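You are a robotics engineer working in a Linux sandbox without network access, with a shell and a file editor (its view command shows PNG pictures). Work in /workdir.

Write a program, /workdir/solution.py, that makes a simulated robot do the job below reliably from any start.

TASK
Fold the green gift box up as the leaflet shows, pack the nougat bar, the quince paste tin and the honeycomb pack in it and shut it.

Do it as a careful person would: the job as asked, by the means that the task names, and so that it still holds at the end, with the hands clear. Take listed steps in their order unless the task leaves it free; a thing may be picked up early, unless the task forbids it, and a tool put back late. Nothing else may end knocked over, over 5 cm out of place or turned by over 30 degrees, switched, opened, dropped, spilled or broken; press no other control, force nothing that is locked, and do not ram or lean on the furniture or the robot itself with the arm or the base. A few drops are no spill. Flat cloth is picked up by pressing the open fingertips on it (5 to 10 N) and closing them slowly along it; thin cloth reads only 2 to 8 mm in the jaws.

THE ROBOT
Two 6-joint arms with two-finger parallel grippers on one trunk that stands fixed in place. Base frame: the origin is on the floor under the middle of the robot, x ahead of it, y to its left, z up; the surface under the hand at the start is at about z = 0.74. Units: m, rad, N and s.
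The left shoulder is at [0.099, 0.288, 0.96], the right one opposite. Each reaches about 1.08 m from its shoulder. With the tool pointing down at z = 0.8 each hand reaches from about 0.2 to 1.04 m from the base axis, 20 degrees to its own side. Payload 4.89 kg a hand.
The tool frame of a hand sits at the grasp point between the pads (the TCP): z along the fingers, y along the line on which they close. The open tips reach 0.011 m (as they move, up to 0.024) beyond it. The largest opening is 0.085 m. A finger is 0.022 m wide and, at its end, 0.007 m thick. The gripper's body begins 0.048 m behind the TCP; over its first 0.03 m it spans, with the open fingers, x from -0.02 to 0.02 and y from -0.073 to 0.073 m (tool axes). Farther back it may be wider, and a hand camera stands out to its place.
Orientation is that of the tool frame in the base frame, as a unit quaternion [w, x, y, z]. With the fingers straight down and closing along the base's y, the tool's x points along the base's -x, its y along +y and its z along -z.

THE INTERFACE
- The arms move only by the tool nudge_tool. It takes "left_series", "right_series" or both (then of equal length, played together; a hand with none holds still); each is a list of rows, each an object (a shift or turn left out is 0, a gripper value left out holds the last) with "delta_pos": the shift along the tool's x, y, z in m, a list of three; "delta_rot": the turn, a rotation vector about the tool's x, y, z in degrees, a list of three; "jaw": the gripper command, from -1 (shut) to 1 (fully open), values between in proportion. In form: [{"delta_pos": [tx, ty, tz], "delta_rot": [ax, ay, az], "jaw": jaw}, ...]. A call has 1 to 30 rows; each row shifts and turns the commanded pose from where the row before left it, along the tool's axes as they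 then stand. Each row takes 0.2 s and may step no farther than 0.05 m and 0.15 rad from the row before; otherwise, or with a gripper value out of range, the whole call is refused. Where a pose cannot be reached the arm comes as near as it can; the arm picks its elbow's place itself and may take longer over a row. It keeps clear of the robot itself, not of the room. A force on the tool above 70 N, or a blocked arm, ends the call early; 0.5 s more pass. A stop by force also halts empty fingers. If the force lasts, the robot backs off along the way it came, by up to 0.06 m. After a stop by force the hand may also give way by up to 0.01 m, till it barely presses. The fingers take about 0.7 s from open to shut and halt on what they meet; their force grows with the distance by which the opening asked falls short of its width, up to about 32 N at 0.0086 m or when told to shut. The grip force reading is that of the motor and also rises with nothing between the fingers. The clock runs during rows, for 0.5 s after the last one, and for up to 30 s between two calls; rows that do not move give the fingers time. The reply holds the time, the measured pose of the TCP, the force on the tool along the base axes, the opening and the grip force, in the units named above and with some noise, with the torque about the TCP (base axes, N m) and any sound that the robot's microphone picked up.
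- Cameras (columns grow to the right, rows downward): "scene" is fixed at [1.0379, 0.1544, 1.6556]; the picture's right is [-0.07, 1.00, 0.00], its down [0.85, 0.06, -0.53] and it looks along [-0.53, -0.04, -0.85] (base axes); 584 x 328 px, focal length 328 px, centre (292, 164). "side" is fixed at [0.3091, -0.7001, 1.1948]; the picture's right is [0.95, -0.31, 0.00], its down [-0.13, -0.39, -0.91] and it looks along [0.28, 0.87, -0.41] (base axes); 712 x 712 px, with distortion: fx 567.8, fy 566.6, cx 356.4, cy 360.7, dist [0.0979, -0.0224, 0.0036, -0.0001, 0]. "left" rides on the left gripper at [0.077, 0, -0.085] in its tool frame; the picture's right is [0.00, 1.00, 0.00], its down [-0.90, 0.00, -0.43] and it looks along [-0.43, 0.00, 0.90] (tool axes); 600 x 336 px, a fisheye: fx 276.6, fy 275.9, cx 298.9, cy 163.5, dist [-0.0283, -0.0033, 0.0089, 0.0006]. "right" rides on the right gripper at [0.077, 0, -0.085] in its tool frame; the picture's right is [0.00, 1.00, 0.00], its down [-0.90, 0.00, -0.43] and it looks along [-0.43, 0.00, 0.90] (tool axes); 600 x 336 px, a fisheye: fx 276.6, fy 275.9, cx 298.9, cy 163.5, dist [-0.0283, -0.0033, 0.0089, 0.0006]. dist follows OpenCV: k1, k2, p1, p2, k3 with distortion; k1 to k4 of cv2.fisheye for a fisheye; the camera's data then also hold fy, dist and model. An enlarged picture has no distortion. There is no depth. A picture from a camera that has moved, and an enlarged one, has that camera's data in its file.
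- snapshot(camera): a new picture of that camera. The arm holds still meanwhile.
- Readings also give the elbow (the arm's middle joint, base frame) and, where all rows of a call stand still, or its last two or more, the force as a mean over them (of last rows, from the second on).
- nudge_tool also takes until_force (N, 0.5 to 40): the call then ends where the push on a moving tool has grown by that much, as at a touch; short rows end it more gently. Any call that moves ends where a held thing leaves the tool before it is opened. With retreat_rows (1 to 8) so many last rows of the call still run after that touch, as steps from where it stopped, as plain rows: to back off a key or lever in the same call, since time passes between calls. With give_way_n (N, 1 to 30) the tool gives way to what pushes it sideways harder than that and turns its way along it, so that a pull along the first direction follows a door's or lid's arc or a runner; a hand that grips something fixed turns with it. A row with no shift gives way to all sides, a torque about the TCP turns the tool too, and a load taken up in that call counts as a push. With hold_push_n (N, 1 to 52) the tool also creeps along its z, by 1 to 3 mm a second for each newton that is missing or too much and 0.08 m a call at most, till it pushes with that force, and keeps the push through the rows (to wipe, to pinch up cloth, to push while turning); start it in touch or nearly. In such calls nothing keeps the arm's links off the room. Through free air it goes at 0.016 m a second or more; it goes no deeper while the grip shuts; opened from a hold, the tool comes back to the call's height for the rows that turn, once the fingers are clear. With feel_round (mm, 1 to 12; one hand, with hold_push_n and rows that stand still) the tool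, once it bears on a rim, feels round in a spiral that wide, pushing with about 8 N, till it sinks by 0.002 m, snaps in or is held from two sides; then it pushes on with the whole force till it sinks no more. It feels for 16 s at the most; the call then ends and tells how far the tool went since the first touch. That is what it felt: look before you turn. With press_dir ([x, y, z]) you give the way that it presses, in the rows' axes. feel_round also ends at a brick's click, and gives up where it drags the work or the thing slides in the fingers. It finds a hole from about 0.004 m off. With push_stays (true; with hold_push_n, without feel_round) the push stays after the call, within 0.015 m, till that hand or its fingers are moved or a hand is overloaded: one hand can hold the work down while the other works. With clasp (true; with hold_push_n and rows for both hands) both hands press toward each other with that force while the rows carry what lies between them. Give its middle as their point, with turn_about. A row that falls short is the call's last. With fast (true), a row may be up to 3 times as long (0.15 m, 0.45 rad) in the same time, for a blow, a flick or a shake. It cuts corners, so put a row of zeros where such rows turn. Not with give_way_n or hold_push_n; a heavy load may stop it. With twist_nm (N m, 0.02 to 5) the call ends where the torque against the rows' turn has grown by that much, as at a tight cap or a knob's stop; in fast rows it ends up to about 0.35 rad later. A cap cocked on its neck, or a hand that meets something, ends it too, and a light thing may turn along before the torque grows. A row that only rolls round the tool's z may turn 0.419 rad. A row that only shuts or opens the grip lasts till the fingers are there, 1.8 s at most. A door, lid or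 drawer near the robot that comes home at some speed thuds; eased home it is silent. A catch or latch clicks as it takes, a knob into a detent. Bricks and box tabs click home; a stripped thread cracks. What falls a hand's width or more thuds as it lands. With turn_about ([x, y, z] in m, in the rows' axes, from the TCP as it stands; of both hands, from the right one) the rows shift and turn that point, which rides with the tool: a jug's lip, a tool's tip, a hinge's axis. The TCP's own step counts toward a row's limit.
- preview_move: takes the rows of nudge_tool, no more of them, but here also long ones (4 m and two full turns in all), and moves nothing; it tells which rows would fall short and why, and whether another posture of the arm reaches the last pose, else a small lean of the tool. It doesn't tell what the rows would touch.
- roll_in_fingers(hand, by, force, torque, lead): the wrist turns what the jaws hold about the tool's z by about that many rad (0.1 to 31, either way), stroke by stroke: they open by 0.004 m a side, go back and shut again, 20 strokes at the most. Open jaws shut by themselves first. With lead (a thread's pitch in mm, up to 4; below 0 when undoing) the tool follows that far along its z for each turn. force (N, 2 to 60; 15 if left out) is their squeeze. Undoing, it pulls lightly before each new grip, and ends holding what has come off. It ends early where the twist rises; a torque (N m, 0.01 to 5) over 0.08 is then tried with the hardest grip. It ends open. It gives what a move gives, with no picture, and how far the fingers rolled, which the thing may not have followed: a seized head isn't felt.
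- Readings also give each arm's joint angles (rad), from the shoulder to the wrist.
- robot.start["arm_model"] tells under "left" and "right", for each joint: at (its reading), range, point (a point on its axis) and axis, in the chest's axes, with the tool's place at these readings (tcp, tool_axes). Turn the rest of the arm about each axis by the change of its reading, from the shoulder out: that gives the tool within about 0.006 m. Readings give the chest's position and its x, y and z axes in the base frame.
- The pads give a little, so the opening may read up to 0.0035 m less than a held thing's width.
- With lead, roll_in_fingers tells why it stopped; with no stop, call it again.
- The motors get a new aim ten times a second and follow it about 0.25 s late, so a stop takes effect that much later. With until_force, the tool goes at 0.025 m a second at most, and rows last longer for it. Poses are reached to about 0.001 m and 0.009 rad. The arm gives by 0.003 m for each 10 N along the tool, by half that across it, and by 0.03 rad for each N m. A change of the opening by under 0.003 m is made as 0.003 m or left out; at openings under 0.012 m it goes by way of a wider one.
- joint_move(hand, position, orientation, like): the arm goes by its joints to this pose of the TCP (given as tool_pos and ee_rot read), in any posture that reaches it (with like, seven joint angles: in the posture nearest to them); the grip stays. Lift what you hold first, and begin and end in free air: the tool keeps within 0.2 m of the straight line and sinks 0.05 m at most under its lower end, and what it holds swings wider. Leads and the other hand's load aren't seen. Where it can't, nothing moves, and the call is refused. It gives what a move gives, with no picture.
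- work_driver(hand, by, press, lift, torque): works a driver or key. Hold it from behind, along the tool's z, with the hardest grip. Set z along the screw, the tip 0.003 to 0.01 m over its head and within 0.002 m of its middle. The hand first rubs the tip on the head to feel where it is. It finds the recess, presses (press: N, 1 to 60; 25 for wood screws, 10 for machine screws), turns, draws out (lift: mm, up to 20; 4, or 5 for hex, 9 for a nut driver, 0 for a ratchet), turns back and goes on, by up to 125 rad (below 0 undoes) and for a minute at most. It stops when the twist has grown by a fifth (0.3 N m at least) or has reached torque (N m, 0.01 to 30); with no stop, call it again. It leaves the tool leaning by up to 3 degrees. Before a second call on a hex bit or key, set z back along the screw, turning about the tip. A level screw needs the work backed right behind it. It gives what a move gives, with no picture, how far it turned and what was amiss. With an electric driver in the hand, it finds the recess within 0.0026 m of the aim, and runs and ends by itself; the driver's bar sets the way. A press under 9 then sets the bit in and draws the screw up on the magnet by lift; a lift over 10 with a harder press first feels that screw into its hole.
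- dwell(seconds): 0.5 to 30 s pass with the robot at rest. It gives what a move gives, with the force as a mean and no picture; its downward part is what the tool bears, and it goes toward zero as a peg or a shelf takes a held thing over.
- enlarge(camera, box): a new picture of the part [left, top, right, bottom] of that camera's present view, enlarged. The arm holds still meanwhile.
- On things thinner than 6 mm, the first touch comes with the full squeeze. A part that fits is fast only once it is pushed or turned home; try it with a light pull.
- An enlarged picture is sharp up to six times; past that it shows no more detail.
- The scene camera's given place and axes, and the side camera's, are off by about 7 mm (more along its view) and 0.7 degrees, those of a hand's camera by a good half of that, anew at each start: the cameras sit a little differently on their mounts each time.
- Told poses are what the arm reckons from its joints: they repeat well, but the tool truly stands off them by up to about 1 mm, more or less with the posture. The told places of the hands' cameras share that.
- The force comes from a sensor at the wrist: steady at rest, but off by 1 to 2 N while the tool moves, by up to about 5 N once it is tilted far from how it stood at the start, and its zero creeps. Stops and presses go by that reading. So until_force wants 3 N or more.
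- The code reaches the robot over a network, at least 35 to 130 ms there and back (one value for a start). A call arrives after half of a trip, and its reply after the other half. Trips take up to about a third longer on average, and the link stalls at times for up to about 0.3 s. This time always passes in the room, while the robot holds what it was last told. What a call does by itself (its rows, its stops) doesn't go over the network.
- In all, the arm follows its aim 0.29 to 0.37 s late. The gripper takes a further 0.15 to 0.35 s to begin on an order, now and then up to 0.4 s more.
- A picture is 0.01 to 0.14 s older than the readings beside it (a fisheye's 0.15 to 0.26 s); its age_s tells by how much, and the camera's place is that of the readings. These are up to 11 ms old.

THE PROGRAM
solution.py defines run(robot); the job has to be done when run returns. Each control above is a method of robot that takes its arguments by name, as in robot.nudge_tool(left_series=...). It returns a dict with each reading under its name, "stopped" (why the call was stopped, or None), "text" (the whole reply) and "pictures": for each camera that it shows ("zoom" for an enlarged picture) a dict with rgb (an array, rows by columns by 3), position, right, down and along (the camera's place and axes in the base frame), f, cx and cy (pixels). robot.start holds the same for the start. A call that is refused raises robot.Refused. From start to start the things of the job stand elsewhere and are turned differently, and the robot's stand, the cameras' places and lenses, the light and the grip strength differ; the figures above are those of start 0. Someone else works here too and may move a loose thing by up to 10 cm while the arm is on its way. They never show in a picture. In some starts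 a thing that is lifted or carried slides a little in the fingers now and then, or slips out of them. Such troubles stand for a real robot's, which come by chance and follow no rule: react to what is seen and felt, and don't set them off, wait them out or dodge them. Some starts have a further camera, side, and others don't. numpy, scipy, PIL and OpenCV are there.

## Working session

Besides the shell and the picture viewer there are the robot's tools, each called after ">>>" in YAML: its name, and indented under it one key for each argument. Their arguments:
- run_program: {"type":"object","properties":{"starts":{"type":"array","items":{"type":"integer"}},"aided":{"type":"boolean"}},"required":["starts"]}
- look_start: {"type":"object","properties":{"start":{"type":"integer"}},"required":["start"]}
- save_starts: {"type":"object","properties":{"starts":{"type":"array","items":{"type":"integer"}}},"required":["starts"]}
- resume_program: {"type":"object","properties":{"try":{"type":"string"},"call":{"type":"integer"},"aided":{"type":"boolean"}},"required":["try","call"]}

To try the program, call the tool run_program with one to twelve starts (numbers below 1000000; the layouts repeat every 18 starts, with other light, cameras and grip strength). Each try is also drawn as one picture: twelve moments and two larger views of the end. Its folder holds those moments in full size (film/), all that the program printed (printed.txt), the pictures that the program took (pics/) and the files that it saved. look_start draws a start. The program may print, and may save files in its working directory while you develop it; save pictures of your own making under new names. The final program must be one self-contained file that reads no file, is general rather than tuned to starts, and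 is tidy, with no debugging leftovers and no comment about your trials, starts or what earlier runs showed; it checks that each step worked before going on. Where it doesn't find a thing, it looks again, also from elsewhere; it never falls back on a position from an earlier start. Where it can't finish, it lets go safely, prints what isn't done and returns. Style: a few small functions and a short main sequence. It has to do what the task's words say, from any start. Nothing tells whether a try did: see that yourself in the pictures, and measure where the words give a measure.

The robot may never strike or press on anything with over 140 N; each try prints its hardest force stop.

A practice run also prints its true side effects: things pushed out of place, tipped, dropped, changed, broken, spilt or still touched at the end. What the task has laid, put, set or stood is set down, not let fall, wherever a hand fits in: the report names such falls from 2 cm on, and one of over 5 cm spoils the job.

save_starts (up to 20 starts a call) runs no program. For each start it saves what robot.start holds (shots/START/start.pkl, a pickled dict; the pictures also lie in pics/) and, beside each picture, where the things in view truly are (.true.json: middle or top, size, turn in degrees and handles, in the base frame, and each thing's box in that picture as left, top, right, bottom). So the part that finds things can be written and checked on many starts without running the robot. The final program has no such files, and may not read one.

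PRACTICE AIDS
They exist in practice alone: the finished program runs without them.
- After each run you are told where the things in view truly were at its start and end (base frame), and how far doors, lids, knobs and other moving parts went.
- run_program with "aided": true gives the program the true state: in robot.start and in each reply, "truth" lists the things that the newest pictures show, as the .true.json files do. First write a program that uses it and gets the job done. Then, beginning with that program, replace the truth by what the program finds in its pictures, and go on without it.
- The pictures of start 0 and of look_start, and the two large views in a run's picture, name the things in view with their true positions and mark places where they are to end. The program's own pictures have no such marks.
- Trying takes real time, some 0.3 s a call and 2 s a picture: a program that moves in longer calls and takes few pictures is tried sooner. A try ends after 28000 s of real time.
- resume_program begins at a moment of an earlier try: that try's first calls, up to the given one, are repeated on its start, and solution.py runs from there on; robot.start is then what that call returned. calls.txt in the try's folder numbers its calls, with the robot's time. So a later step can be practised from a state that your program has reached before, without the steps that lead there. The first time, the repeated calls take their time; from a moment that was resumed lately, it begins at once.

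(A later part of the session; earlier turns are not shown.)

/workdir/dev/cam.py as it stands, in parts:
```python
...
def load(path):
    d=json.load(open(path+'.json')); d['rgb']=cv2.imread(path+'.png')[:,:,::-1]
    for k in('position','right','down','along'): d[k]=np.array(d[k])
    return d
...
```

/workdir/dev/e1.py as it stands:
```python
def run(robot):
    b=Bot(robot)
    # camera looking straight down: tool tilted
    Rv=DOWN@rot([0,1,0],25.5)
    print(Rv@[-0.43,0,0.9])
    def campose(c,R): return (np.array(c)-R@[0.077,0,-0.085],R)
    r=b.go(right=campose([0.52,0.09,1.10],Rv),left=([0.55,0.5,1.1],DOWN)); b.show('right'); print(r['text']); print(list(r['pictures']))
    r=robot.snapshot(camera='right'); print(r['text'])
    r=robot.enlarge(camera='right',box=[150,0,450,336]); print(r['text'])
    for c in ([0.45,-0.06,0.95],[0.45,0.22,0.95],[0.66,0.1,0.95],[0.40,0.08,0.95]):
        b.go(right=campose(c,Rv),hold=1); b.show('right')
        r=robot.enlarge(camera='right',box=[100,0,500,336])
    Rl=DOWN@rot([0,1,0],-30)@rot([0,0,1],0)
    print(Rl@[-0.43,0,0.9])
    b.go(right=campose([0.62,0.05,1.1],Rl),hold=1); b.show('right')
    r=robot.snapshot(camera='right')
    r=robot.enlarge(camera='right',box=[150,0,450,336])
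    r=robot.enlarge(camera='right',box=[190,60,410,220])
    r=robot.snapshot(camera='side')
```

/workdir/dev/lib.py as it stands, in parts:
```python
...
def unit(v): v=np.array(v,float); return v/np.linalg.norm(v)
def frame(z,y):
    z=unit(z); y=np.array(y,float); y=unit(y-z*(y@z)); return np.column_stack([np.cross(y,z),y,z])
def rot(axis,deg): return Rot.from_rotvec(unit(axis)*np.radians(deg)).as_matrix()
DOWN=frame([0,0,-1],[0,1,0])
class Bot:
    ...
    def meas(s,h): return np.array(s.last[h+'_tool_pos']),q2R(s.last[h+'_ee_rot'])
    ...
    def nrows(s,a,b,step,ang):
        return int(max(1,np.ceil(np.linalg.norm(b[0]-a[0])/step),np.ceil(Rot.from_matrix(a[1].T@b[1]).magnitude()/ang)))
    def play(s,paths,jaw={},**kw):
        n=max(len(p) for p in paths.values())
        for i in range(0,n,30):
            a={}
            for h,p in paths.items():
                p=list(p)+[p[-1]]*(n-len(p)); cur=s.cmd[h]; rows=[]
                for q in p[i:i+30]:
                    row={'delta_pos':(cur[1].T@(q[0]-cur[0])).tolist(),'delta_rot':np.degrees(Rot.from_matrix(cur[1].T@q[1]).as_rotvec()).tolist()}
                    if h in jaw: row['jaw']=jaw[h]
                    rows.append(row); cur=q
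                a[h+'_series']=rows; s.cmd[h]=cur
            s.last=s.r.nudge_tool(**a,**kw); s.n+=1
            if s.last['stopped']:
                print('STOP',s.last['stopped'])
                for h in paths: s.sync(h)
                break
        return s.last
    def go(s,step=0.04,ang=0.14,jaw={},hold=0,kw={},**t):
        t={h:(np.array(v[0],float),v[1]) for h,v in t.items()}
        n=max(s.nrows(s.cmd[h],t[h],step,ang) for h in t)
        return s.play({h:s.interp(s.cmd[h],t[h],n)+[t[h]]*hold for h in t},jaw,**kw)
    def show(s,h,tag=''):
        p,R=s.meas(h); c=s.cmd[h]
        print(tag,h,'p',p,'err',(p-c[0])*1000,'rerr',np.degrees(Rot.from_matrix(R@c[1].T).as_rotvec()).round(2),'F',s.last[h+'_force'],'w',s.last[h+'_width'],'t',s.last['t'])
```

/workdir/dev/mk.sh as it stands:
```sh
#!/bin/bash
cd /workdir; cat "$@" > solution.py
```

```bash
cd /workdir; cat >> dev/lib.py <<'E'
    def touch(s,h,d,dist,force=3,step=0.004):
        p,R=s.cmd[h]; d=unit(d)
        n=s.nrows((p,R),(p+d*dist,R),step,1)
        rows=[{'delta_pos':(R.T@d*dist/n).tolist()}]*n
        s.last=s.r.nudge_tool(**{h+'_series':rows},until_force=force)
        if s.last['stopped']:
            s.cmd[h]=(p+d*((s.meas(h)[0]-p)@d),R); return True
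        s.cmd[h]=(p+d*dist,R); return False
    def F(s,h,t=0.6):
        s.last=s.r.dwell(seconds=t); return np.array(s.last[h+'_mean force'])
    def truth(s): return {t['name'].replace('green gift box ','').replace('green gift box','box'):t for t in s.last.get('truth',[])}
    def ang(s,tag='',cam=None):
        if cam: s.last=s.r.snapshot(camera=cam)
        T=s.truth()
        ab=lambda n:''.join(w[0] for w in n.split()).upper() if ' ' in n else n
        print(tag,'|',' '.join(f"{ab(n)}={t['now']:.0f}" for n,t in sorted(T.items()) if 'now' in t and abs(t['now'])>0.6),'| box',*( [T['box'][k] for k in('centre','yaw','tilt')] if 'box' in T else []),'n',len(T))
        return T
    def zoom(s,cam,P,half):
        pic=s.r.start['pictures'][cam] if 'pictures' in s.r.start and cam in s.r.start['pictures'] else s.r.snapshot(camera=cam)['pictures'][cam]
        Q=(np.array(P)-pic['position'])@np.column_stack([pic['right'],pic['down'],pic['along']])
        u,v=pic['cx']+pic['f']*Q[0]/Q[2],pic['cy']+pic['f']*Q[1]/Q[2]; w=pic['f']*half/Q[2]; H,W=pic['rgb'].shape[:2]
        hh=w*H/W
        s.last=s.r.enlarge(camera=cam,box=[int(max(0,u-w)),int(max(0,v-hh)),int(min(W,u+w)),int(min(H,v+hh))])
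TIP=0.0235
class Box:
    def __init__(s,c,yaw): s.c=np.array([c[0],c[1],0.74]); s.R=rot([0,0,1],yaw)
    def p(s,*v): return s.c+s.R@np.array(v,float).reshape(3)/1000
    def tool(s,tip,z,y):
        R=s.R@frame(z,y); return (s.p(tip)-R[:,2]*TIP,R)
def sd(a): return np.sin(np.radians(a))
def cd(a): return np.cos(np.radians(a))
E
cat > dev/e3.py <<'E'
def run(robot):
    b=Bot(robot); T=b.truth(); B=Box(T['box']['centre'],T['box']['yaw']+90)
    zl=[0,-sd(25),-cd(25)]
    zr=[sd(45),0,-cd(45)]; yr=[-1,0,0]
    yr=[1,0,0]
    b.go(left=B.tool([20,70,100],zl,[0,1,0]),right=B.tool([-160,-60,100],zr,yr),jaw=dict(left=-1,right=-1)); b.show('left'); b.show('right'); print(b.last['right_joint angles'])
    b.go(left=B.tool([20,70,12],zl,[0,1,0]),right=B.tool([-150,-60,0],zr,yr))
    b.touch('left',[0,0,-1],0.02); p,R=b.cmd['left']; b.go(left=(p-[0,0,0.004],R),hold=2); b.show('left')
    F0=b.F('right')
    b.go(right=B.tool([-135,-60,-14],zr,yr)); b.go(right=B.tool([-120,-60,-14],zr,yr)); b.show('right')
    b.ang('under','side')
    def tip(a,r=55): return [-66.5-r*cd(a)-5*sd(a),-60,1.5+r*sd(a)-5*cd(a)]
    def arc(a0,a1): b.play({'right':[B.tool(tip(a),zr,yr) for a in np.linspace(a0,a1,int(abs(a1-a0)/5)+2)]})
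    prev=-10
    for a in (0,10,30,-10,50,60,0,90,30,110,40,130,60,150,80):
        arc(prev,a); prev=a
        F=b.F('right',1.0)-F0; b.ang(f'cmd {a} F {B.R.T@F}')
        if a in (50,90,150,80): b.zoom('side',B.p(-40,0,30),0.15); b.ang('  pic')
    for k in range(3):
        b.F('right',10); b.ang('wait')
    b.ang('end','side')
E
dev/mk.sh dev/lib.py dev/e3.py
cat > dev/last.sh <<'E'
#!/bin/bash
d=$(ls -d /workdir/runs/* | tail -1); echo $d; cut -c1-${1:-220} $d/printed.txt
E
cat > dev/sheet.py <<'E'
import sys,glob,cv2,numpy as np
# sheet.py [run|-] [pattern] [cols] [width] [from] [to]
a=sys.argv[1:]+[None]*6
d=sorted(glob.glob('/workdir/runs/*'))[-1] if a[0] in(None,'-') else glob.glob(f'/workdir/runs/{a[0]}*')[0]
fs=sorted(glob.glob(d+'/pics/*'+(a[1] or 'zoom')+'*.png'),key=lambda f:int(f.split('/')[-1].split('_')[0]))[int(a[4] or 0):(int(a[5]) if a[5] else None)]
cols=int(a[2] or 3); W=int(a[3] or 500)
ims=[]
for f in fs:
    im=cv2.imread(f); im=cv2.resize(im,(W,int(W*im.shape[0]/im.shape[1])),interpolation=cv2.INTER_AREA); cv2.putText(im,f.split('/')[-1][:-4],(5,18),0,0.6,(0,0,255),2); ims.append(im)
rows=[]
for i in range(0,len(ims),cols):
    r=ims[i:i+cols]; H=max(x.shape[0] for x in r); r=[np.pad(x,((0,H-x.shape[0]),(0,0),(0,0))) for x in r]+[np.zeros((H,W,3),np.uint8)]*(cols-len(r)); rows.append(np.hstack(r))
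cv2.imwrite('/workdir/pics/sheet.png',np.vstack(rows)); print(d,len(fs))
E
chmod +x dev/last.sh
```

```text
(no output)
```

>>> run_program:
  starts: [0]
  aided: true

```text
start 0: the program ran to its end; ended at 115 s after 46 calls; force stops 0; side effects: gift box is still touched; picture: runs/005_start0/film.png
truly, at the start (base frame, m): green gift box middle [0.45, 0.082, 0.741], turned -84.0 degrees; nougat bar middle [0.539, -0.22, 0.749], turned 166.0 degrees; green gift box inside top [0.454, 0.083, 0.743], turned -84.0 degrees; quince paste tin middle [0.46, 0.486, 0.749], turned -146.0 degrees; honeycomb pack middle [0.398, 0.383, 0.749], turned -177.0 degrees; green gift box right back ear middle [0.561, -0.042, 0.741], turned to 0.0 degrees (shut 90.0, open 0.0); green gift box right outer wall middle [0.465, -0.058, 0.741], turned to 0.0 degrees (shut 90.0, open 0.0); green gift box right wall top middle [0.468, -0.094, 0.741], turned to 0.0 degrees (shut 90.0, open 0.0); green gift box right lid wing middle [0.66, -0.018, 0.741], turned to 0.0 degrees (shut 90.0, open 0.0); green gift box right inner wall middle [0.472, -0.129, 0.741], turned to 0.0 degrees (shut 90.0, open 0.0); green gift box back wall middle [0.549, 0.092, 0.741], turned to -0.0 degrees (shut 90.0, open 0.0); green gift box lid middle [0.646, 0.102, 0.741], turned to -0.0 degrees (shut 90.0, open 0.0); green gift box right front ear middle [0.367, -0.062, 0.741], turned to -0.0 degrees (shut 90.0, open 0.0); green gift box left lid wing middle [0.635, 0.223, 0.741], turned to 0.0 degrees (shut 90.0, open 0.0); green gift box left back ear middle [0.534, 0.226, 0.741], turned to 0.0 degrees (shut 90.0, open 0.0); green gift box left inner wall middle [0.429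, 0.293, 0.741], turned to 0.0 degrees (shut 90.0, open 0.0)
truly, at the end (base frame, m): green gift box middle [0.461, 0.082, 0.741], turned -79.0 degrees; nougat bar middle [0.539, -0.22, 0.749], turned 166.0 degrees; green gift box inside top [0.465, 0.083, 0.743], turned -79.0 degrees; quince paste tin middle [0.46, 0.486, 0.749], turned -146.0 degrees; honeycomb pack middle [0.398, 0.383, 0.749], turned -177.0 degrees; green gift box left outer wall middle [0.433, 0.22, 0.742], turned to 0.6 degrees (shut 90.0, open 0.0); green gift box front wall middle [0.364, 0.063, 0.744], turned to 3.7 degrees (shut 90.0, open 0.0); green gift box left back ear middle [0.53, 0.234, 0.742], turned to 1.2 degrees (shut 90.0, open 0.0); green gift box left wall top middle [0.426, 0.256, 0.742], turned to 0.0 degrees (shut 90.0, open 0.0); green gift box right front ear middle [0.392, -0.069, 0.743], turned to -0.2 degrees (shut 90.0, open 0.0); green gift box back wall middle [0.558, 0.102, 0.741], turned to -0.0 degrees (shut 90.0, open 0.0); green gift box left front ear middle [0.339, 0.195, 0.744], turned to -0.0 degrees (shut 90.0, open 0.0); green gift box left inner wall middle [0.419, 0.29, 0.743], turned to 0.0 degrees (shut 90.0, open 0.0); green gift box right outer wall middle [0.489, -0.056, 0.742], turned to 0.2 degrees (shut 90.0, open 0.0); green gift box right wall top middle [0.496, -0.091, 0.742], turned to 0.0 degrees (shut 90.0, open 0.0); green gift box left lid wing middle [0.631, 0.241, 0.742], turned to 1.3 degrees (shut 90.0, open 0.0)
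truly, parts that move: green gift box right back ear turns from 90 (shut) to 0 (open) degrees: 0 at the start, 0 to 0 on the way, 0 at the end; green gift box right outer wall turns from 90 (shut) to 0 (open) degrees: 0 at the start, 0 to 0.2 on the way, 0.2 at the end; green gift box right wall top turns from 90 (shut) to 0 (open) degrees: 0 at the start, 0 to 0 on the way, 0 at the end; green gift box right lid wing turns from 90 (shut) to 0 (open) degrees: 0 at the start, 0 to 0 on the way, 0 at the end; green gift box right inner wall turns from 90 (shut) to 0 (open) degrees: 0 at the start, 0 to 0 on the way, 0 at the end; green gift box back wall turns from 90 (shut) to 0 (open) degrees: -0 at the start, -0 to 0.9 on the way, -0 at the end; green gift box lid turns from 90 (shut) to 0 (open) degrees: -0 at the start, -0 to -0 on the way, 0 at the end; green gift box right front ear turns from 90 (shut) to 0 (open) degrees: -0 at the start, -0.2 to -0 on the way, -0.2 at the end
2] rerr [ 0.02 -0.1  -0.11] F [-0.3, 0.2, -0.4] w 0.0 t 3.1
 right p [0.2803 0.0041 0.8566] err [-0.3222  0.2328 -0.017 ] rerr [-0.01 -0.22 -0.22] F [3.9, -1.8, -1.0] w 0.0 t 3.1
[1.117, 0.408, 0.0, 2.395, 3.29, 2.217, 2.419]
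 left p [0.4619 0.1642 0.7657] err [0.3647 0.6158 2.9   ] rerr [-0.34 -0.15 -0.22] F [-1.5, -0.2, 8.7] w 0.0 t 7.0
 right p [0.3193 0.0073 0.7424] err [-1.1031 -0.7483 -0.217 ] rerr [-0.24  0.13 -0.13] F [0.5, -3.9, -2.1] w 0.0 t 10.0
under | FW=2 | box [0.459, 0.083, 0.741] -80.0 0 n 16
cmd 0 F [-1.9355 -0.8121 -2.6   ] | FW=2 | box [0.46, 0.083, 0.741] -80.0 0 n 16
cmd 10 F [-0.5795  0.3223 -3.21  ] | FW=9 | box [0.459, 0.082, 0.742] -80.0 0 n 16
cmd 30 F [-3.8825 -1.5426 -4.66  ] | BW=1 FW=18 LBE=2 LLW=2 LOW=2 | box [0.46, 0.082, 0.747] -79.0 2 n 16
cmd -10 F [-6.3331 -2.0895 10.51  ] | LBE=1 LLW=1 LOW=1 | box [0.459, 0.082, 0.742] -80.0 0 n 16
cmd 50 F [-0.9018 -0.2571 -0.87  ] | FW=4 LBE=1 LLW=1 LOW=1 | box [0.461, 0.082, 0.741] -79.0 0 n 16
  pic | FW=4 LBE=1 LLW=1 LOW=1 | box [0.461, 0.082, 0.741] -79.0 0 n 16
cmd 60 F [-1.0698 -0.4205 -0.21  ] | FW=4 LBE=1 LLW=1 LOW=1 | box [0.461, 0.082, 0.741] -79.0 0 n 16
cmd 0 F [-0.4973  0.0523 -0.03  ] | FW=4 LBE=1 LLW=1 LOW=1 | box [0.461, 0.082, 0.741] -79.0 0 n 16
cmd 90 F [-0.9982  0.3563 -0.66  ] | FW=4 LBE=1 LLW=1 LOW=1 | box [0.461, 0.082, 0.741] -79.0 0 n 16
  pic | FW=4 LBE=1 LLW=1 LOW=1 | box [0.461, 0.082, 0.741] -79.0 0 n 16
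cmd 30 F [-0.6051  0.3653  0.1   ] | FW=4 LBE=1 LLW=1 LOW=1 | box [0.461, 0.082, 0.741] -79.0 0 n 16
cmd 110 F [-1.0804  0.4353 -0.23  ] | FW=4 LBE=1 LLW=1 LOW=1 | box [0.461, 0.082, 0.741] -79.0 0 n 16
cmd 40 F [-0.1476  0.1261 -0.55  ] | FW=4 LBE=1 LLW=1 LOW=1 | box [0.461, 0.082, 0.741] -79.0 0 n 16
cmd 130 F [-0.7323  0.2077  0.03  ] | FW=4 LBE=1 LOW=1 | box [0.461, 0.082, 0.741] -79.0 0 n 16
cmd 60 F [-0.5062  0.2543 -0.38  ] | FW=4 LBE=1 LLW=1 LOW=1 | box [0.461, 0.082, 0.741] -79.0 0 n 16
cmd 150 F [-0.7893  0.1433 -0.25  ] | FW=4 LBE=1 | box [0.461, 0.082, 0.741] -79.0 0 n 16
  pic | FW=4 LBE=1 | box [0.461, 0.082, 0.741] -79.0 0 n 16
cmd 80 F [-0.2026  0.2727 -0.53  ] | FW=4 LBE=1 LLW=1 | box [0.461, 0.082, 0.741] -79.0 0 n 16
  pic | FW=4 LBE=1 LLW=1 | box [0.461, 0.082, 0.741] -79.0 0 n 16
wait | FW=4 LBE=1 LLW=1 | box [0.461, 0.082, 0.741] -79.0 0 n 16
wait | FW=4 LBE=1 LLW=1 | box [0.461, 0.082, 0.741] -79.0 0 n 16
wait | FW=4 LBE=1 LLW=1 | box [0.461, 0.082, 0.741] -79.0 0 n 16
end | FW=4 LBE=1 LLW=1 | box [0.461, 0.082, 0.741] -79.0 0 n 16
```

```bash
cd /workdir; dev/last.sh; python3 dev/sheet.py - zoom 2 600
```

```text
/workdir/runs/005_start0
 left p [0.461  0.1641 0.8612] err [-0.5353  0.5158 -0.0982] rerr [ 0.02 -0.1  -0.11] F [-0.3, 0.2, -0.4] w 0.0 t 3.1
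 right p [0.2803 0.0041 0.8566] err [-0.3222  0.2328 -0.017 ] rerr [-0.01 -0.22 -0.22] F [3.9, -1.8, -1.0] w 0.0 t 3.1
[1.117, 0.408, 0.0, 2.395, 3.29, 2.217, 2.419]
 left p [0.4619 0.1642 0.7657] err [0.3647 0.6158 2.9   ] rerr [-0.34 -0.15 -0.22] F [-1.5, -0.2, 8.7] w 0.0 t 7.0
 right p [0.3193 0.0073 0.7424] err [-1.1031 -0.7483 -0.217 ] rerr [-0.24  0.13 -0.13] F [0.5, -3.9, -2.1] w 0.0 t 10.0
under | FW=2 | box [0.459, 0.083, 0.741] -80.0 0 n 16
cmd 0 F [-1.9355 -0.8121 -2.6   ] | FW=2 | box [0.46, 0.083, 0.741] -80.0 0 n 16
cmd 10 F [-0.5795  0.3223 -3.21  ] | FW=9 | box [0.459, 0.082, 0.742] -80.0 0 n 16
cmd 30 F [-3.8825 -1.5426 -4.66  ] | BW=1 FW=18 LBE=2 LLW=2 LOW=2 | box [0.46, 0.082, 0.747] -79.0 2 n 16
cmd -10 F [-6.3331 -2.0895 10.51  ] | LBE=1 LLW=1 LOW=1 | box [0.459, 0.082, 0.742] -80.0 0 n 16
cmd 50 F [-0.9018 -0.2571 -0.87  ] | FW=4 LBE=1 LLW=1 LOW=1 | box [0.461, 0.082, 0.741] -79.0 0 n 16
  pic | FW=4 LBE=1 LLW=1 LOW=1 | box [0.461, 0.082, 0.741] -79.0 0 n 16
cmd 60 F [-1.0698 -0.4205 -0.21  ] | FW=4 LBE=1 LLW=1 LOW=1 | box [0.461, 0.082, 0.741] -79.0 0 n 16
cmd 0 F [-0.4973  0.0523 -0.03  ] | FW=4 LBE=1 LLW=1 LOW=1 | box [0.461, 0.082, 0.741] -79.0 0 n 16
cmd 90 F [-0.9982  0.3563 -0.66  ] | FW=4 LBE=1 LLW=1 LOW=1 | box [0.461, 0.082, 0.741] -79.0 0 n 16
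  pic | FW=4 LBE=1 LLW=1 LOW=1 | box [0.461, 0.082, 0.741] -79.0 0 n 16
cmd 30 F [-0.6051  0.3653  0.1   ] | FW=4 LBE=1 LLW=1 LOW=1 | box [0.461, 0.082, 0.741] -79.0 0 n 16
cmd 110 F [-1.0804  0.4353 -0.23  ] | FW=4 LBE=1 LLW=1 LOW=1 | box [0.461, 0.082, 0.741] -79.0 0 n 16
cmd 40 F [-0.1476  0.1261 -0.55  ] | FW=4 LBE=1 LLW=1 LOW=1 | box [0.461, 0.082, 0.741] -79.0 0 n 16
cmd 130 F [-0.7323  0.2077  0.03  ] | FW=4 LBE=1 LOW=1 | box [0.461, 0.082, 0.741] -79.0 0 n 16
cmd 60 F [-0.5062  0.2543 -0.38  ] | FW=4 LBE=1 LLW=1 LOW=1 | box [0.461, 0.082, 0.741] -79.0 0 n 16
cmd 150 F [-0.7893  0.1433 -0.25  ] | FW=4 LBE=1 | box [0.461, 0.082, 0.741] -79.0 0 n 16
  pic | FW=4 LBE=1 | box [0.461, 0.082, 0.741] -79.0 0 n 16
cmd 80 F [-0.2026  0.2727 -0.53  ] | FW=4 LBE=1 LLW=1 | box [0.461, 0.082, 0.741] -79.0 0 n 16
  pic | FW=4 LBE=1 LLW=1 | box [0.461, 0.082, 0.741] -79.0 0 n 16
wait | FW=4 LBE=1 LLW=1 | box [0.461, 0.082, 0.741] -79.0 0 n 16
wait | FW=4 LBE=1 LLW=1 | box [0.461, 0.082, 0.741] -79.0 0 n 16
wait | FW=4 LBE=1 LLW=1 | box [0.461, 0.082, 0.741] -79.0 0 n 16
end | FW=4 LBE=1 LLW=1 | box [0.461, 0.082, 0.741] -79.0 0 n 16
/workdir/runs/005_start0 4
```

View /workdir/pics/sheet.png

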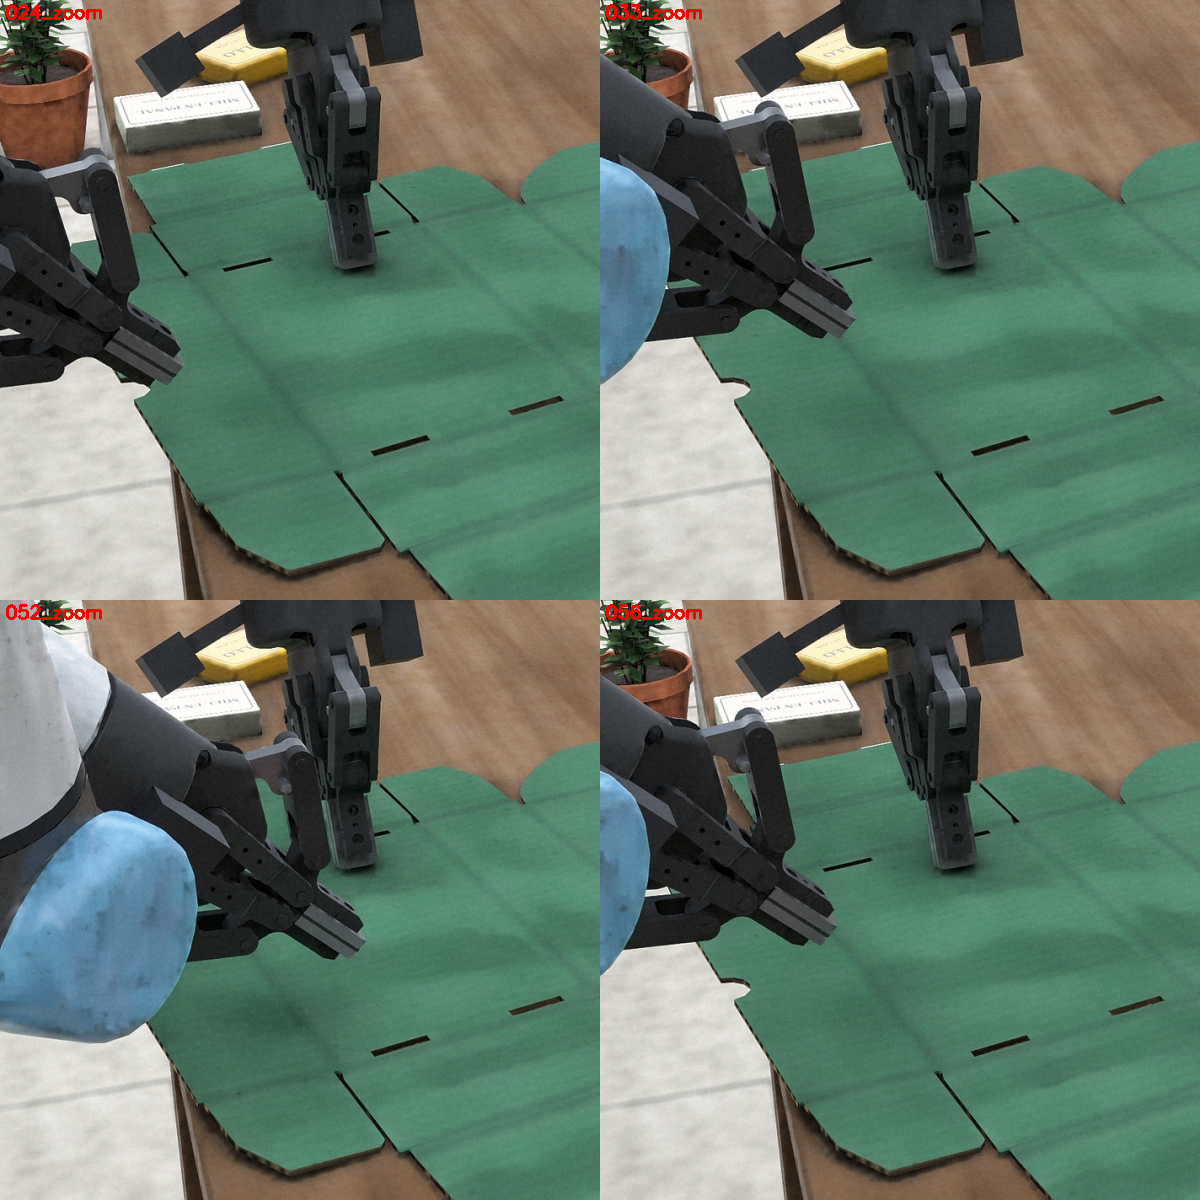

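```bash
cd /workdir; cat >> dev/lib.py <<'E'
def push2d(th,phi,L,s,half=6.0):
    """tip centre (out, up) from the hinge, for a flap at th and a finger lying at phi"""
    e=lambda a:np.array([cd(a),sd(a)]); n=lambda a:np.array([-sd(a),cd(a)])
    E=L*e(th)-1.5*n(th)
    return E-s*e(max(th,phi))-half*n(phi) if th<=phi else E-s*e(th)-half*n(phi)
E
cat > dev/e3.py <<'E'
def run(robot):
    b=Bot(robot); T=b.truth(); B=Box(T['box']['centre'],T['box']['yaw']+90)
    zl=[-sd(20),0,-cd(20)]
    zr=[sd(45),0,-cd(45)]; yr=[1,0,0]
    b.go(left=B.tool([10,20,100],zl,[0,1,0]),right=B.tool([-160,40,100],zr,yr),jaw=dict(left=1,right=-1)); b.show('left'); b.show('right')
    b.go(left=B.tool([10,20,5],zl,[0,1,0]),right=B.tool([-150,40,-12],zr,yr))
    b.touch('left',[0,0,-1],0.02); p,R=b.cmd['left']; b.go(left=(p-[0,0,0.010],R),hold=2); b.show('left')
    F0=b.F('right')
    b.ang('under','side')
    def tip(a): o,u=push2d(a,45,65,15); return [-66.5-o,40,1.5+u]
    def arc(a0,a1): b.play({'right':[B.tool(tip(a),zr,yr) for a in np.linspace(a0,a1,int(abs(a1-a0)/4)+2)]})
    prev=0
    for a in (0,5,10,15,20,30,20,10,0,45,60,50,40,30,20,90,80,70,60,50,40,110,90,80,70,60,130,110,100,90,80):
        arc(prev,a); prev=a
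        F=B.R.T@(b.F('right',1.0)-F0); b.ang(f'cmd {a} Fn {F[0]*sd(a)+F[2]*cd(a):.2f} Fr {-F[0]*cd(a)+F[2]*sd(a):.2f}')
        if a in (45,130): b.zoom('side',B.p(-40,0,30),0.15)
    for k in range(3):
        b.F('right',20); b.ang('wait')
    b.zoom('side',B.p(-40,0,30),0.15)
E
dev/mk.sh dev/lib.py dev/e3.py
```

```text
(no output)
```

>>> run_program:
  starts: [0]
  aided: true

```text
start 0: the program ran to its end; ended at 176 s after 74 calls; force stops 0; side effects: gift box is still touched; gift box front is still touched; picture: runs/006_start0/film.png
truly, at the start (base frame, m): green gift box middle [0.45, 0.082, 0.741], turned -84.0 degrees; nougat bar middle [0.539, -0.22, 0.749], turned 166.0 degrees; green gift box inside top [0.454, 0.083, 0.743], turned -84.0 degrees; quince paste tin middle [0.46, 0.486, 0.749], turned -146.0 degrees; honeycomb pack middle [0.398, 0.383, 0.749], turned -177.0 degrees; green gift box right back ear middle [0.561, -0.042, 0.741], turned to 0.0 degrees (shut 90.0, open 0.0); green gift box right outer wall middle [0.465, -0.058, 0.741], turned to 0.0 degrees (shut 90.0, open 0.0); green gift box right wall top middle [0.468, -0.094, 0.741], turned to 0.0 degrees (shut 90.0, open 0.0); green gift box right lid wing middle [0.66, -0.018, 0.741], turned to 0.0 degrees (shut 90.0, open 0.0); green gift box right inner wall middle [0.472, -0.129, 0.741], turned to 0.0 degrees (shut 90.0, open 0.0); green gift box back wall middle [0.549, 0.092, 0.741], turned to -0.0 degrees (shut 90.0, open 0.0); green gift box lid middle [0.646, 0.102, 0.741], turned to -0.0 degrees (shut 90.0, open 0.0); green gift box right front ear middle [0.367, -0.062, 0.741], turned to -0.0 degrees (shut 90.0, open 0.0); green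 gift box left lid wing middle [0.635, 0.223, 0.741], turned to 0.0 degrees (shut 90.0, open 0.0); green gift box left back ear middle [0.534, 0.226, 0.741], turned to 0.0 degrees (shut 90.0, open 0.0); green gift box left inner wall middle [0.429, 0.293, 0.741], turned to 0.0 degrees (shut 90.0, open 0.0)
truly, at the end (base frame, m): green gift box middle [0.455, 0.082, 0.741], turned -84.0 degrees; nougat bar middle [0.539, -0.22, 0.749], turned 166.0 degrees; green gift box inside top [0.458, 0.082, 0.743], turned -84.0 degrees; quince paste tin middle [0.46, 0.486, 0.749], turned -146.0 degrees; honeycomb pack middle [0.398, 0.383, 0.749], turned -177.0 degrees; green gift box front wall middle [0.38, 0.075, 0.773], turned to 75.8 degrees (shut 90.0, open 0.0); green gift box back wall middle [0.553, 0.092, 0.741], turned to 0.0 degrees (shut 90.0, open 0.0); green gift box left front ear middle [0.368, 0.209, 0.772], turned to 0.0 degrees (shut 90.0, open 0.0); green gift box left outer wall middle [0.441, 0.222, 0.741], turned to 0.0 degrees (shut 90.0, open 0.0); green gift box left back ear middle [0.539, 0.226, 0.742], turned to 0.0 degrees (shut 90.0, open 0.0); green gift box left wall top middle [0.437, 0.258, 0.742], turned to -0.0 degrees (shut 90.0, open 0.0); green gift box right outer wall middle [0.468, -0.058, 0.742], turned to 0.0 degrees (shut 90.0, open 0.0); green gift box right back ear middle [0.565, -0.043, 0.742], turned to 0.0 degrees (shut 90.0, open 0.0); green gift box right front ear middle [0.394, -0.059, 0.772], turned to 0.0 degrees (shut 90.0, open 0.0); green gift box lid middle [0.65, 0.101, 0.741], turned to -0.0 degrees (shut 90.0, open 0.0); green gift box left inner wall middle [0.434, 0.293, 0.742], turned to 0.0 degrees (shut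 90.0, open 0.0)
truly, parts that move: green gift box right back ear turns from 90 (shut) to 0 (open) degrees: 0 at the start, 0 to 0 on the way, 0 at the end; green gift box right outer wall turns from 90 (shut) to 0 (open) degrees: 0 at the start, 0 to 0.1 on the way, 0 at the end; green gift box right wall top turns from 90 (shut) to 0 (open) degrees: 0 at the start, 0 to 0 on the way, 0 at the end; green gift box right lid wing turns from 90 (shut) to 0 (open) degrees: 0 at the start, 0 to 0 on the way, 0 at the end; green gift box right inner wall turns from 90 (shut) to 0 (open) degrees: 0 at the start, 0 to 0 on the way, 0 at the end; green gift box back wall turns from 90 (shut) to 0 (open) degrees: -0 at the start, -0 to -0 on the way, 0 at the end; green gift box lid turns from 90 (shut) to 0 (open) degrees: -0 at the start, -0 to -0 on the way, -0 at the end; green gift box right front ear turns from 90 (shut) to 0 (open) degrees: -0 at the start, -0 to -0 on the way, 0 at the end
856 t 7.3
under |  | box [0.45, 0.082, 0.741] -84.0 0 n 16
cmd 0 Fn -0.88 Fr 13.39 |  | box [0.455, 0.082, 0.741] -84.0 0 n 16
cmd 5 Fn -2.77 Fr 12.01 | FW=5 | box [0.455, 0.082, 0.741] -84.0 0 n 16
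cmd 10 Fn -4.59 Fr 11.65 | FW=10 | box [0.455, 0.082, 0.741] -85.0 0 n 16
cmd 15 Fn -5.36 Fr 11.67 | FW=14 | box [0.455, 0.082, 0.741] -84.0 0 n 16
cmd 20 Fn -5.00 Fr 9.59 | FW=20 | box [0.455, 0.082, 0.741] -84.0 0 n 16
cmd 30 Fn -5.20 Fr 9.62 | FW=31 | box [0.455, 0.082, 0.741] -84.0 0 n 16
cmd 20 Fn -2.02 Fr 0.65 | FW=23 | box [0.455, 0.082, 0.741] -84.0 0 n 16
cmd 10 Fn -0.34 Fr 0.30 | FW=14 | box [0.455, 0.082, 0.741] -84.0 0 n 16
cmd 0 Fn 0.00 Fr -0.19 | FW=13 | box [0.455, 0.082, 0.741] -84.0 0 n 16
cmd 45 Fn -4.92 Fr -2.17 | FW=48 | box [0.455, 0.082, 0.742] -84.0 0 n 16
cmd 60 Fn -4.33 Fr -2.34 | FW=59 | box [0.455, 0.082, 0.741] -84.0 0 n 16
cmd 50 Fn -2.15 Fr -1.55 | FW=52 | box [0.455, 0.082, 0.741] -84.0 0 n 16
cmd 40 Fn -1.31 Fr 0.63 | FW=43 | box [0.455, 0.082, 0.741] -84.0 0 n 16
cmd 30 Fn -0.75 Fr 0.21 | FW=33 | box [0.455, 0.082, 0.741] -84.0 0 n 16
cmd 20 Fn 0.27 Fr -0.39 | FW=30 | box [0.455, 0.082, 0.741] -84.0 0 n 16
cmd 90 Fn -4.49 Fr -0.16 | FW=83 | box [0.455, 0.082, 0.741] -84.0 0 n 16
cmd 80 Fn -1.98 Fr -0.16 | FW=76 | box [0.455, 0.082, 0.741] -84.0 0 n 16
cmd 70 Fn -1.33 Fr -1.09 | FW=67 | box [0.455, 0.082, 0.741] -84.0 0 n 16
cmd 60 Fn -0.88 Fr -0.99 | FW=60 | box [0.455, 0.082, 0.741] -84.0 0 n 16
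cmd 50 Fn -0.38 Fr -0.03 | FW=51 | box [0.455, 0.082, 0.741] -84.0 0 n 16
cmd 40 Fn -0.02 Fr 0.36 | FW=44 | box [0.455, 0.082, 0.741] -84.0 0 n 16
cmd 110 Fn -4.74 Fr 0.69 | FW=102 | box [0.455, 0.082, 0.741] -84.0 0 n 16
cmd 90 Fn -1.00 Fr -1.23 | FW=84 | box [0.455, 0.082, 0.741] -84.0 0 n 16
cmd 80 Fn -1.38 Fr -0.95 | FW=76 | box [0.455, 0.082, 0.741] -84.0 0 n 16
cmd 70 Fn -0.88 Fr 0.02 | FW=67 | box [0.455, 0.082, 0.741] -84.0 0 n 16
cmd 60 Fn -0.58 Fr -0.78 | FW=59 | box [0.455, 0.082, 0.741] -84.0 0 n 16
cmd 130 Fn -4.25 Fr 1.06 | FW=123 | box [0.455, 0.082, 0.741] -84.0 0 n 16
cmd 110 Fn -1.05 Fr -1.68 | FW=103 | box [0.455, 0.082, 0.741] -84.0 0 n 16
cmd 100 Fn -0.58 Fr -1.37 | FW=94 | box [0.455, 0.082, 0.741] -84.0 0 n 16
cmd 90 Fn -0.48 Fr -1.08 | FW=84 | box [0.455, 0.082, 0.741] -84.0 0 n 16
cmd 80 Fn 0.08 Fr -0.50 | FW=76 | box [0.455, 0.082, 0.741] -84.0 0 n 16
wait | FW=76 | box [0.455, 0.082, 0.741] -84.0 0 n 16
wait | FW=76 | box [0.455, 0.082, 0.741] -84.0 0 n 16
wait | FW=76 | box [0.455, 0.082, 0.741] -84.0 0 n 16
```

```bash
cd /workdir; dev/last.sh | head -14; python3 dev/sheet.py - zoom 3 450
```

```text
/workdir/runs/006_start0
 left p [0.4661 0.104  0.8622] err [0.2519 0.2241 0.1172] rerr [-0.02 -0.06 -0.18] F [-1.1, -0.7, -0.5] w 0.0853 t 3.2
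 right p [0.2703 0.1039 0.8569] err [0.1306 0.5806 0.283 ] rerr [ 0.22 -0.05  0.06] F [3.7, -2.2, -1.1] w 0.0 t 3.2
 left p [0.4666 0.1037 0.7565] err [ 0.7519 -0.0759  9.    ] rerr [ 0.01 -0.51 -0.17] F [-6.5, 1.7, 26.1] w 0.0856 t 7.3
under |  | box [0.45, 0.082, 0.741] -84.0 0 n 16
cmd 0 Fn -0.88 Fr 13.39 |  | box [0.455, 0.082, 0.741] -84.0 0 n 16
cmd 5 Fn -2.77 Fr 12.01 | FW=5 | box [0.455, 0.082, 0.741] -84.0 0 n 16
cmd 10 Fn -4.59 Fr 11.65 | FW=10 | box [0.455, 0.082, 0.741] -85.0 0 n 16
cmd 15 Fn -5.36 Fr 11.67 | FW=14 | box [0.455, 0.082, 0.741] -84.0 0 n 16
cmd 20 Fn -5.00 Fr 9.59 | FW=20 | box [0.455, 0.082, 0.741] -84.0 0 n 16
cmd 30 Fn -5.20 Fr 9.62 | FW=31 | box [0.455, 0.082, 0.741] -84.0 0 n 16
cmd 20 Fn -2.02 Fr 0.65 | FW=23 | box [0.455, 0.082, 0.741] -84.0 0 n 16
cmd 10 Fn -0.34 Fr 0.30 | FW=14 | box [0.455, 0.082, 0.741] -84.0 0 n 16
cmd 0 Fn 0.00 Fr -0.19 | FW=13 | box [0.455, 0.082, 0.741] -84.0 0 n 16
/workdir/runs/006_start0 3
```

View /workdir/pics/sheet.png

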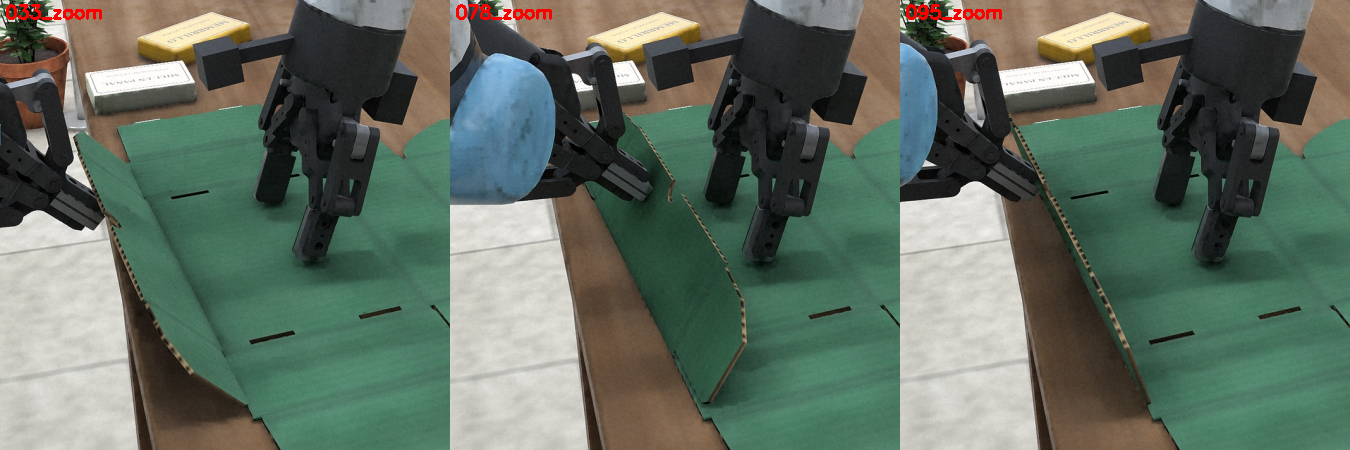

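```bash
cd /workdir; ls -la --time-style=full-iso runs runs/006_start0 runs/005_start0 runs/004_start0| cut -c25-; ls -la --time-style=full-iso solution.py dev; tail -3 runs/006_start0/calls.txt
```

```text
 4096 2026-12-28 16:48:41.528493008 +0000 .
 4096 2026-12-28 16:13:36.984902391 +0000 ..
 4096 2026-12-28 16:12:52.556402368 +0000 002_start0
 4096 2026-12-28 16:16:20.956411158 +0000 003_start0
 4096 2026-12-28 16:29:54.532445473 +0000 004_start0
 4096 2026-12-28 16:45:43.304485491 +0000 005_start0
 4096 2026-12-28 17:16:28.200563305 +0000 006_start0



    4096 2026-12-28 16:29:54.532445473 +0000 .
    4096 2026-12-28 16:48:41.528493008 +0000 ..
    1582 1970-01-01 00:00:00.000000000 +0000 calls.txt
    4096 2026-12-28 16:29:54.520445473 +0000 film
 1559543 1970-01-01 00:00:00.000000000 +0000 film.png
    4096 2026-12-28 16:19:18.709263761 +0000 pics
    8324 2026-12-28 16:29:31.654632834 +0000 printed.txt
    3694 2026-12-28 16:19:18.164257482 +0000 solution.py



    4096 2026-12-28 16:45:43.304485491 +0000 .
    4096 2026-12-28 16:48:41.528493008 +0000 ..
     843 1970-01-01 00:00:00.000000000 +0000 calls.txt
    4096 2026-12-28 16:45:43.292485490 +0000 film
 1534187 1970-01-01 00:00:00.000000000 +0000 film.png
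    4096 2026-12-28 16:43:45.367832657 +0000 pics
    2558 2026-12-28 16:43:45.384480517 +0000 printed.txt
    5462 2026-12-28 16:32:04.136765118 +0000 solution.py



    4096 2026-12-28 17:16:28.200563305 +0000 .
    4096 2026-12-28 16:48:41.528493008 +0000 ..
    1366 1970-01-01 00:00:00.000000000 +0000 calls.txt
    4096 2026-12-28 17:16:28.188563305 +0000 film
 1512113 1970-01-01 00:00:00.000000000 +0000 film.png
    4096 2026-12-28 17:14:00.798066363 +0000 pics
    2846 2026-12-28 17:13:57.803326521 +0000 printed.txt
    5692 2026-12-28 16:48:41.534482331 +0000 solution.py
-rw-r--r-- 1 agent agent 5692 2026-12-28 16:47:06.225741851 +0000 solution.py

dev:
total 44
drwxr-xr-x 2 agent agent 4096 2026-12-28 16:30:42.067822177 +0000 .
drwxr-xr-x 7 agent agent 4096 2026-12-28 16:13:36.984902391 +0000 ..
-rw-r--r-- 1 agent agent  918 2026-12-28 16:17:12.473228710 +0000 cam.py
-rw-r--r-- 1 agent agent  997 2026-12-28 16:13:36.996404242 +0000 e1.py
-rw-r--r-- 1 agent agent 1312 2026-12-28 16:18:16.075953433 +0000 e2.py
-rw-r--r-- 1 agent agent 1130 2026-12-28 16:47:06.220987488 +0000 e3.py
-rwxr-xr-x 1 agent agent   92 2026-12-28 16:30:42.067822177 +0000 last.sh
-rw-r--r-- 1 agent agent 4562 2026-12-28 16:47:06.212488988 +0000 lib.py
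-rwxr-xr-x 1 agent agent   48 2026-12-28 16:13:36.993298237 +0000 mk.sh
-rw-r--r-- 1 agent agent  909 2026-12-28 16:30:42.069817849 +0000 sheet.py
72 155.1 s dwell
73 175.7 s dwell
74 175.7 s enlarge
```

```bash
cd /workdir; cat >> dev/lib.py <<'E'
def MF(b,h): return np.array(b.last.get(h+'_mean force',b.last[h+'_force']))
def pt(B,P,z,y,off):
    R=B.R@frame(z,y); return (B.p(P)-R@(np.array(off)/1000),R)
E
cat > dev/e4.py <<'E'
def expA(b,B):
    zr=[sd(45),0,-cd(45)]; yr=[1,0,0]
    RL=B.R@DOWN
    b.go(left=(B.p(10,0,22),RL),right=(np.array([0.45,-0.28,0.92]),rot([0,0,1],-90)@DOWN),jaw=dict(left=1,right=1))
    b.zoom('side',[0.45,-0.28,0.99],0.13)
    b.touch('left',[0,0,-1],0.02); F0=np.array([0,0,0]); p,R=b.cmd['left']; p=p-[0,0,0.004]
    b.go(left=(p,R),right=b.cmd['right'],jaw=dict(right=-1),hold=3); b.show('left'); print(MF(b,'left'))
    b.zoom('side',[0.45,-0.28,0.99],0.13); b.ang('pressed','scene')
    p=p+B.R@[-0.012,0,0]; b.go(left=(p,R),right=(b.cmd['right'][0],rot([0,0,1],-18)@DOWN),step=0.006,hold=2); b.show('left'); b.ang(f'drag {MF(b,"left")}')
    b.zoom('side',[0.45,-0.28,0.99],0.13); b.ang('','scene')
    R=rot([0,0,1],-12)@R; b.go(left=(p,R),ang=0.07,hold=2); b.show('left'); T=b.ang(f'twist {MF(b,"left")} {b.last["left_torque"]}')
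    B=Box(T['box']['centre'],T['box']['yaw']+90)
    zl=[-sd(15),0,-cd(15)]
    def tip(a,s=10): o,u=push2d(a,45,65,s,8.0 if a<46 else 6); return [-66.5-o,-40,1.5+u]
    b.go(left=(p+[0,0,0.012],R),right=B.tool([-160,-40,60],zr,yr))
    b.go(left=pt(B,[25,30,5],zl,[0,1,0],[0,0,13]),right=B.tool(np.add(tip(0),[-6,0,0]),zr,yr))
    F0=np.array(b.last['right_force'])
    b.go(left=pt(B,[25,30,-7],zl,[0,1,0],[0,0,13]),hold=2); b.show('left')
    def zt(a): e=45 if a<100 else 45-(a-100)*0.5; return [sd(e),0,-cd(e)]
    def tip2(a):
        if a<100: return tip(a)
        return [-66.5-55*cd(a)-5*sd(a),-40,1.5+55*sd(a)-5*cd(a)]
    def arc(a0,a1): b.play({'right':[B.tool(tip2(a),zt(a),yr) for a in list(np.linspace(a0,a1,int(abs(a1-a0)/12)+2))+[a1]]})
    prev=0
    for a in (60,150,70,110,130,150,168,80):
        arc(prev,a); prev=a
        F=B.R.T@(np.array(b.last['right_force'])-F0); b.ang(f'cmd {a} Fn {F[0]*sd(a)+F[2]*cd(a):.2f} Fr {-F[0]*cd(a)+F[2]*sd(a):.2f}')
        if a==168: b.zoom('side',B.p(-40,0,30),0.15); b.ang('','scene')
def expB(b,B):
    zl=[0,-sd(15),-cd(15)]; yl=[-1,0,0]
    zr=lambda t:[0,sd(t),-cd(t)]; yr=[0,1,0]; off=[0,-42.65,10.1]
    b.go(left=pt(B,[0,10,60],zl,yl,[0,0,13]),right=pt(B,[0,-252,60],zr(15),yr,off),jaw=dict(left=1,right=1))
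    b.go(left=pt(B,[0,10,-5],zl,yl,[0,0,13]),right=pt(B,[0,-252,6],zr(15),yr,off),step=0.02,hold=1); b.show('left')
    b.touch('right',[0,0,-1],0.012); b.show('right'); p,R=b.meas('right'); print('edge at',B.R.T@(p+R@np.array(off)/1000-B.c))
    b.touch('right',B.R@[0,1,0],0.016); p,R=b.cmd['right']; E=B.R.T@(p+R@np.array(off)/1000-B.c)*1000; print('edge at',E); F0=np.array(b.last['right_force'])
    L=-108.3-E[1]-1.0
    def P(a,L=L): return [0,-108.3-L*cd(a),E[2]+L*sd(a)]
    def rep(tag): b.ang(f'{tag} {B.R.T@(np.array(b.last["right_force"])-F0)}')
    b.go(right=pt(B,P(0),zr(15),yr,off)); rep('in'); b.ang('','side')
    for a,t in((3,15),(8,20),(15,35),(25,45)):
        b.go(right=pt(B,P(a,L-a*0.02),zr(t),yr,off),step=0.008,ang=0.08); rep(f'lift {a}')
    b.zoom('side',B.p(0,-190,30),0.12)
    b.go(right=pt(B,np.add(P(25),np.array(zr(45))*15),zr(45),yr,off),step=0.008); rep('under')
    b.play({'right':[pt(B,P(a,115),zr(45),yr,off) for a in (35,45)]+[pt(B,P(a,115),zr(90-a),yr,off) for a in (52,60,68,76,84,90)]}); rep('up'); b.ang('','side')
    b.go(right=pt(B,[0,-220,120],zr(10),yr,off),jaw=dict(right=-1)); rep('free')
    # tuck flap with the shut finger
    zx=lambda t:[-sd(t),0,-cd(t)]; yx=[1,0,0]; off=[0,-4.7,23.3]
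    b.go(right=pt(B,[328,-40,120],zx(7),yx,off)); b.go(right=pt(B,[328,-40,6],zx(7),yx,off))
    b.touch('right',[0,0,-1],0.012); b.touch('right',B.R@[-1,0,0],0.016); p,R=b.cmd['right']; E=B.R.T@(p+R@np.array(off)/1000-B.c)*1000; print('edge at',E); F0=np.array(b.last['right_force'])
    L=E[0]-66.5-1.0
    def P(a): return [66.5+(L-a*0.03)*cd(a),-40,E[2]+L*sd(a)]
    b.go(right=pt(B,P(0),zx(7),yx,off)); rep('in'); b.ang('','scene')
    for a,t in((2,7),(6,15),(15,30)):
        b.go(right=pt(B,P(a),zx(t),yx,off),step=0.01,ang=0.08); rep(f'lift {a}')
    b.zoom('side',B.p(250,0,40),0.2)
def run(robot):
    b=Bot(robot); T=b.truth(); B=Box(T['box']['centre'],T['box']['yaw']+90)
    (expA if B.c[0]<0.5 else expB)(b,B)
E
dev/mk.sh dev/lib.py dev/e4.py; python3 -m py_compile solution.py
```

```text
(no output)
```

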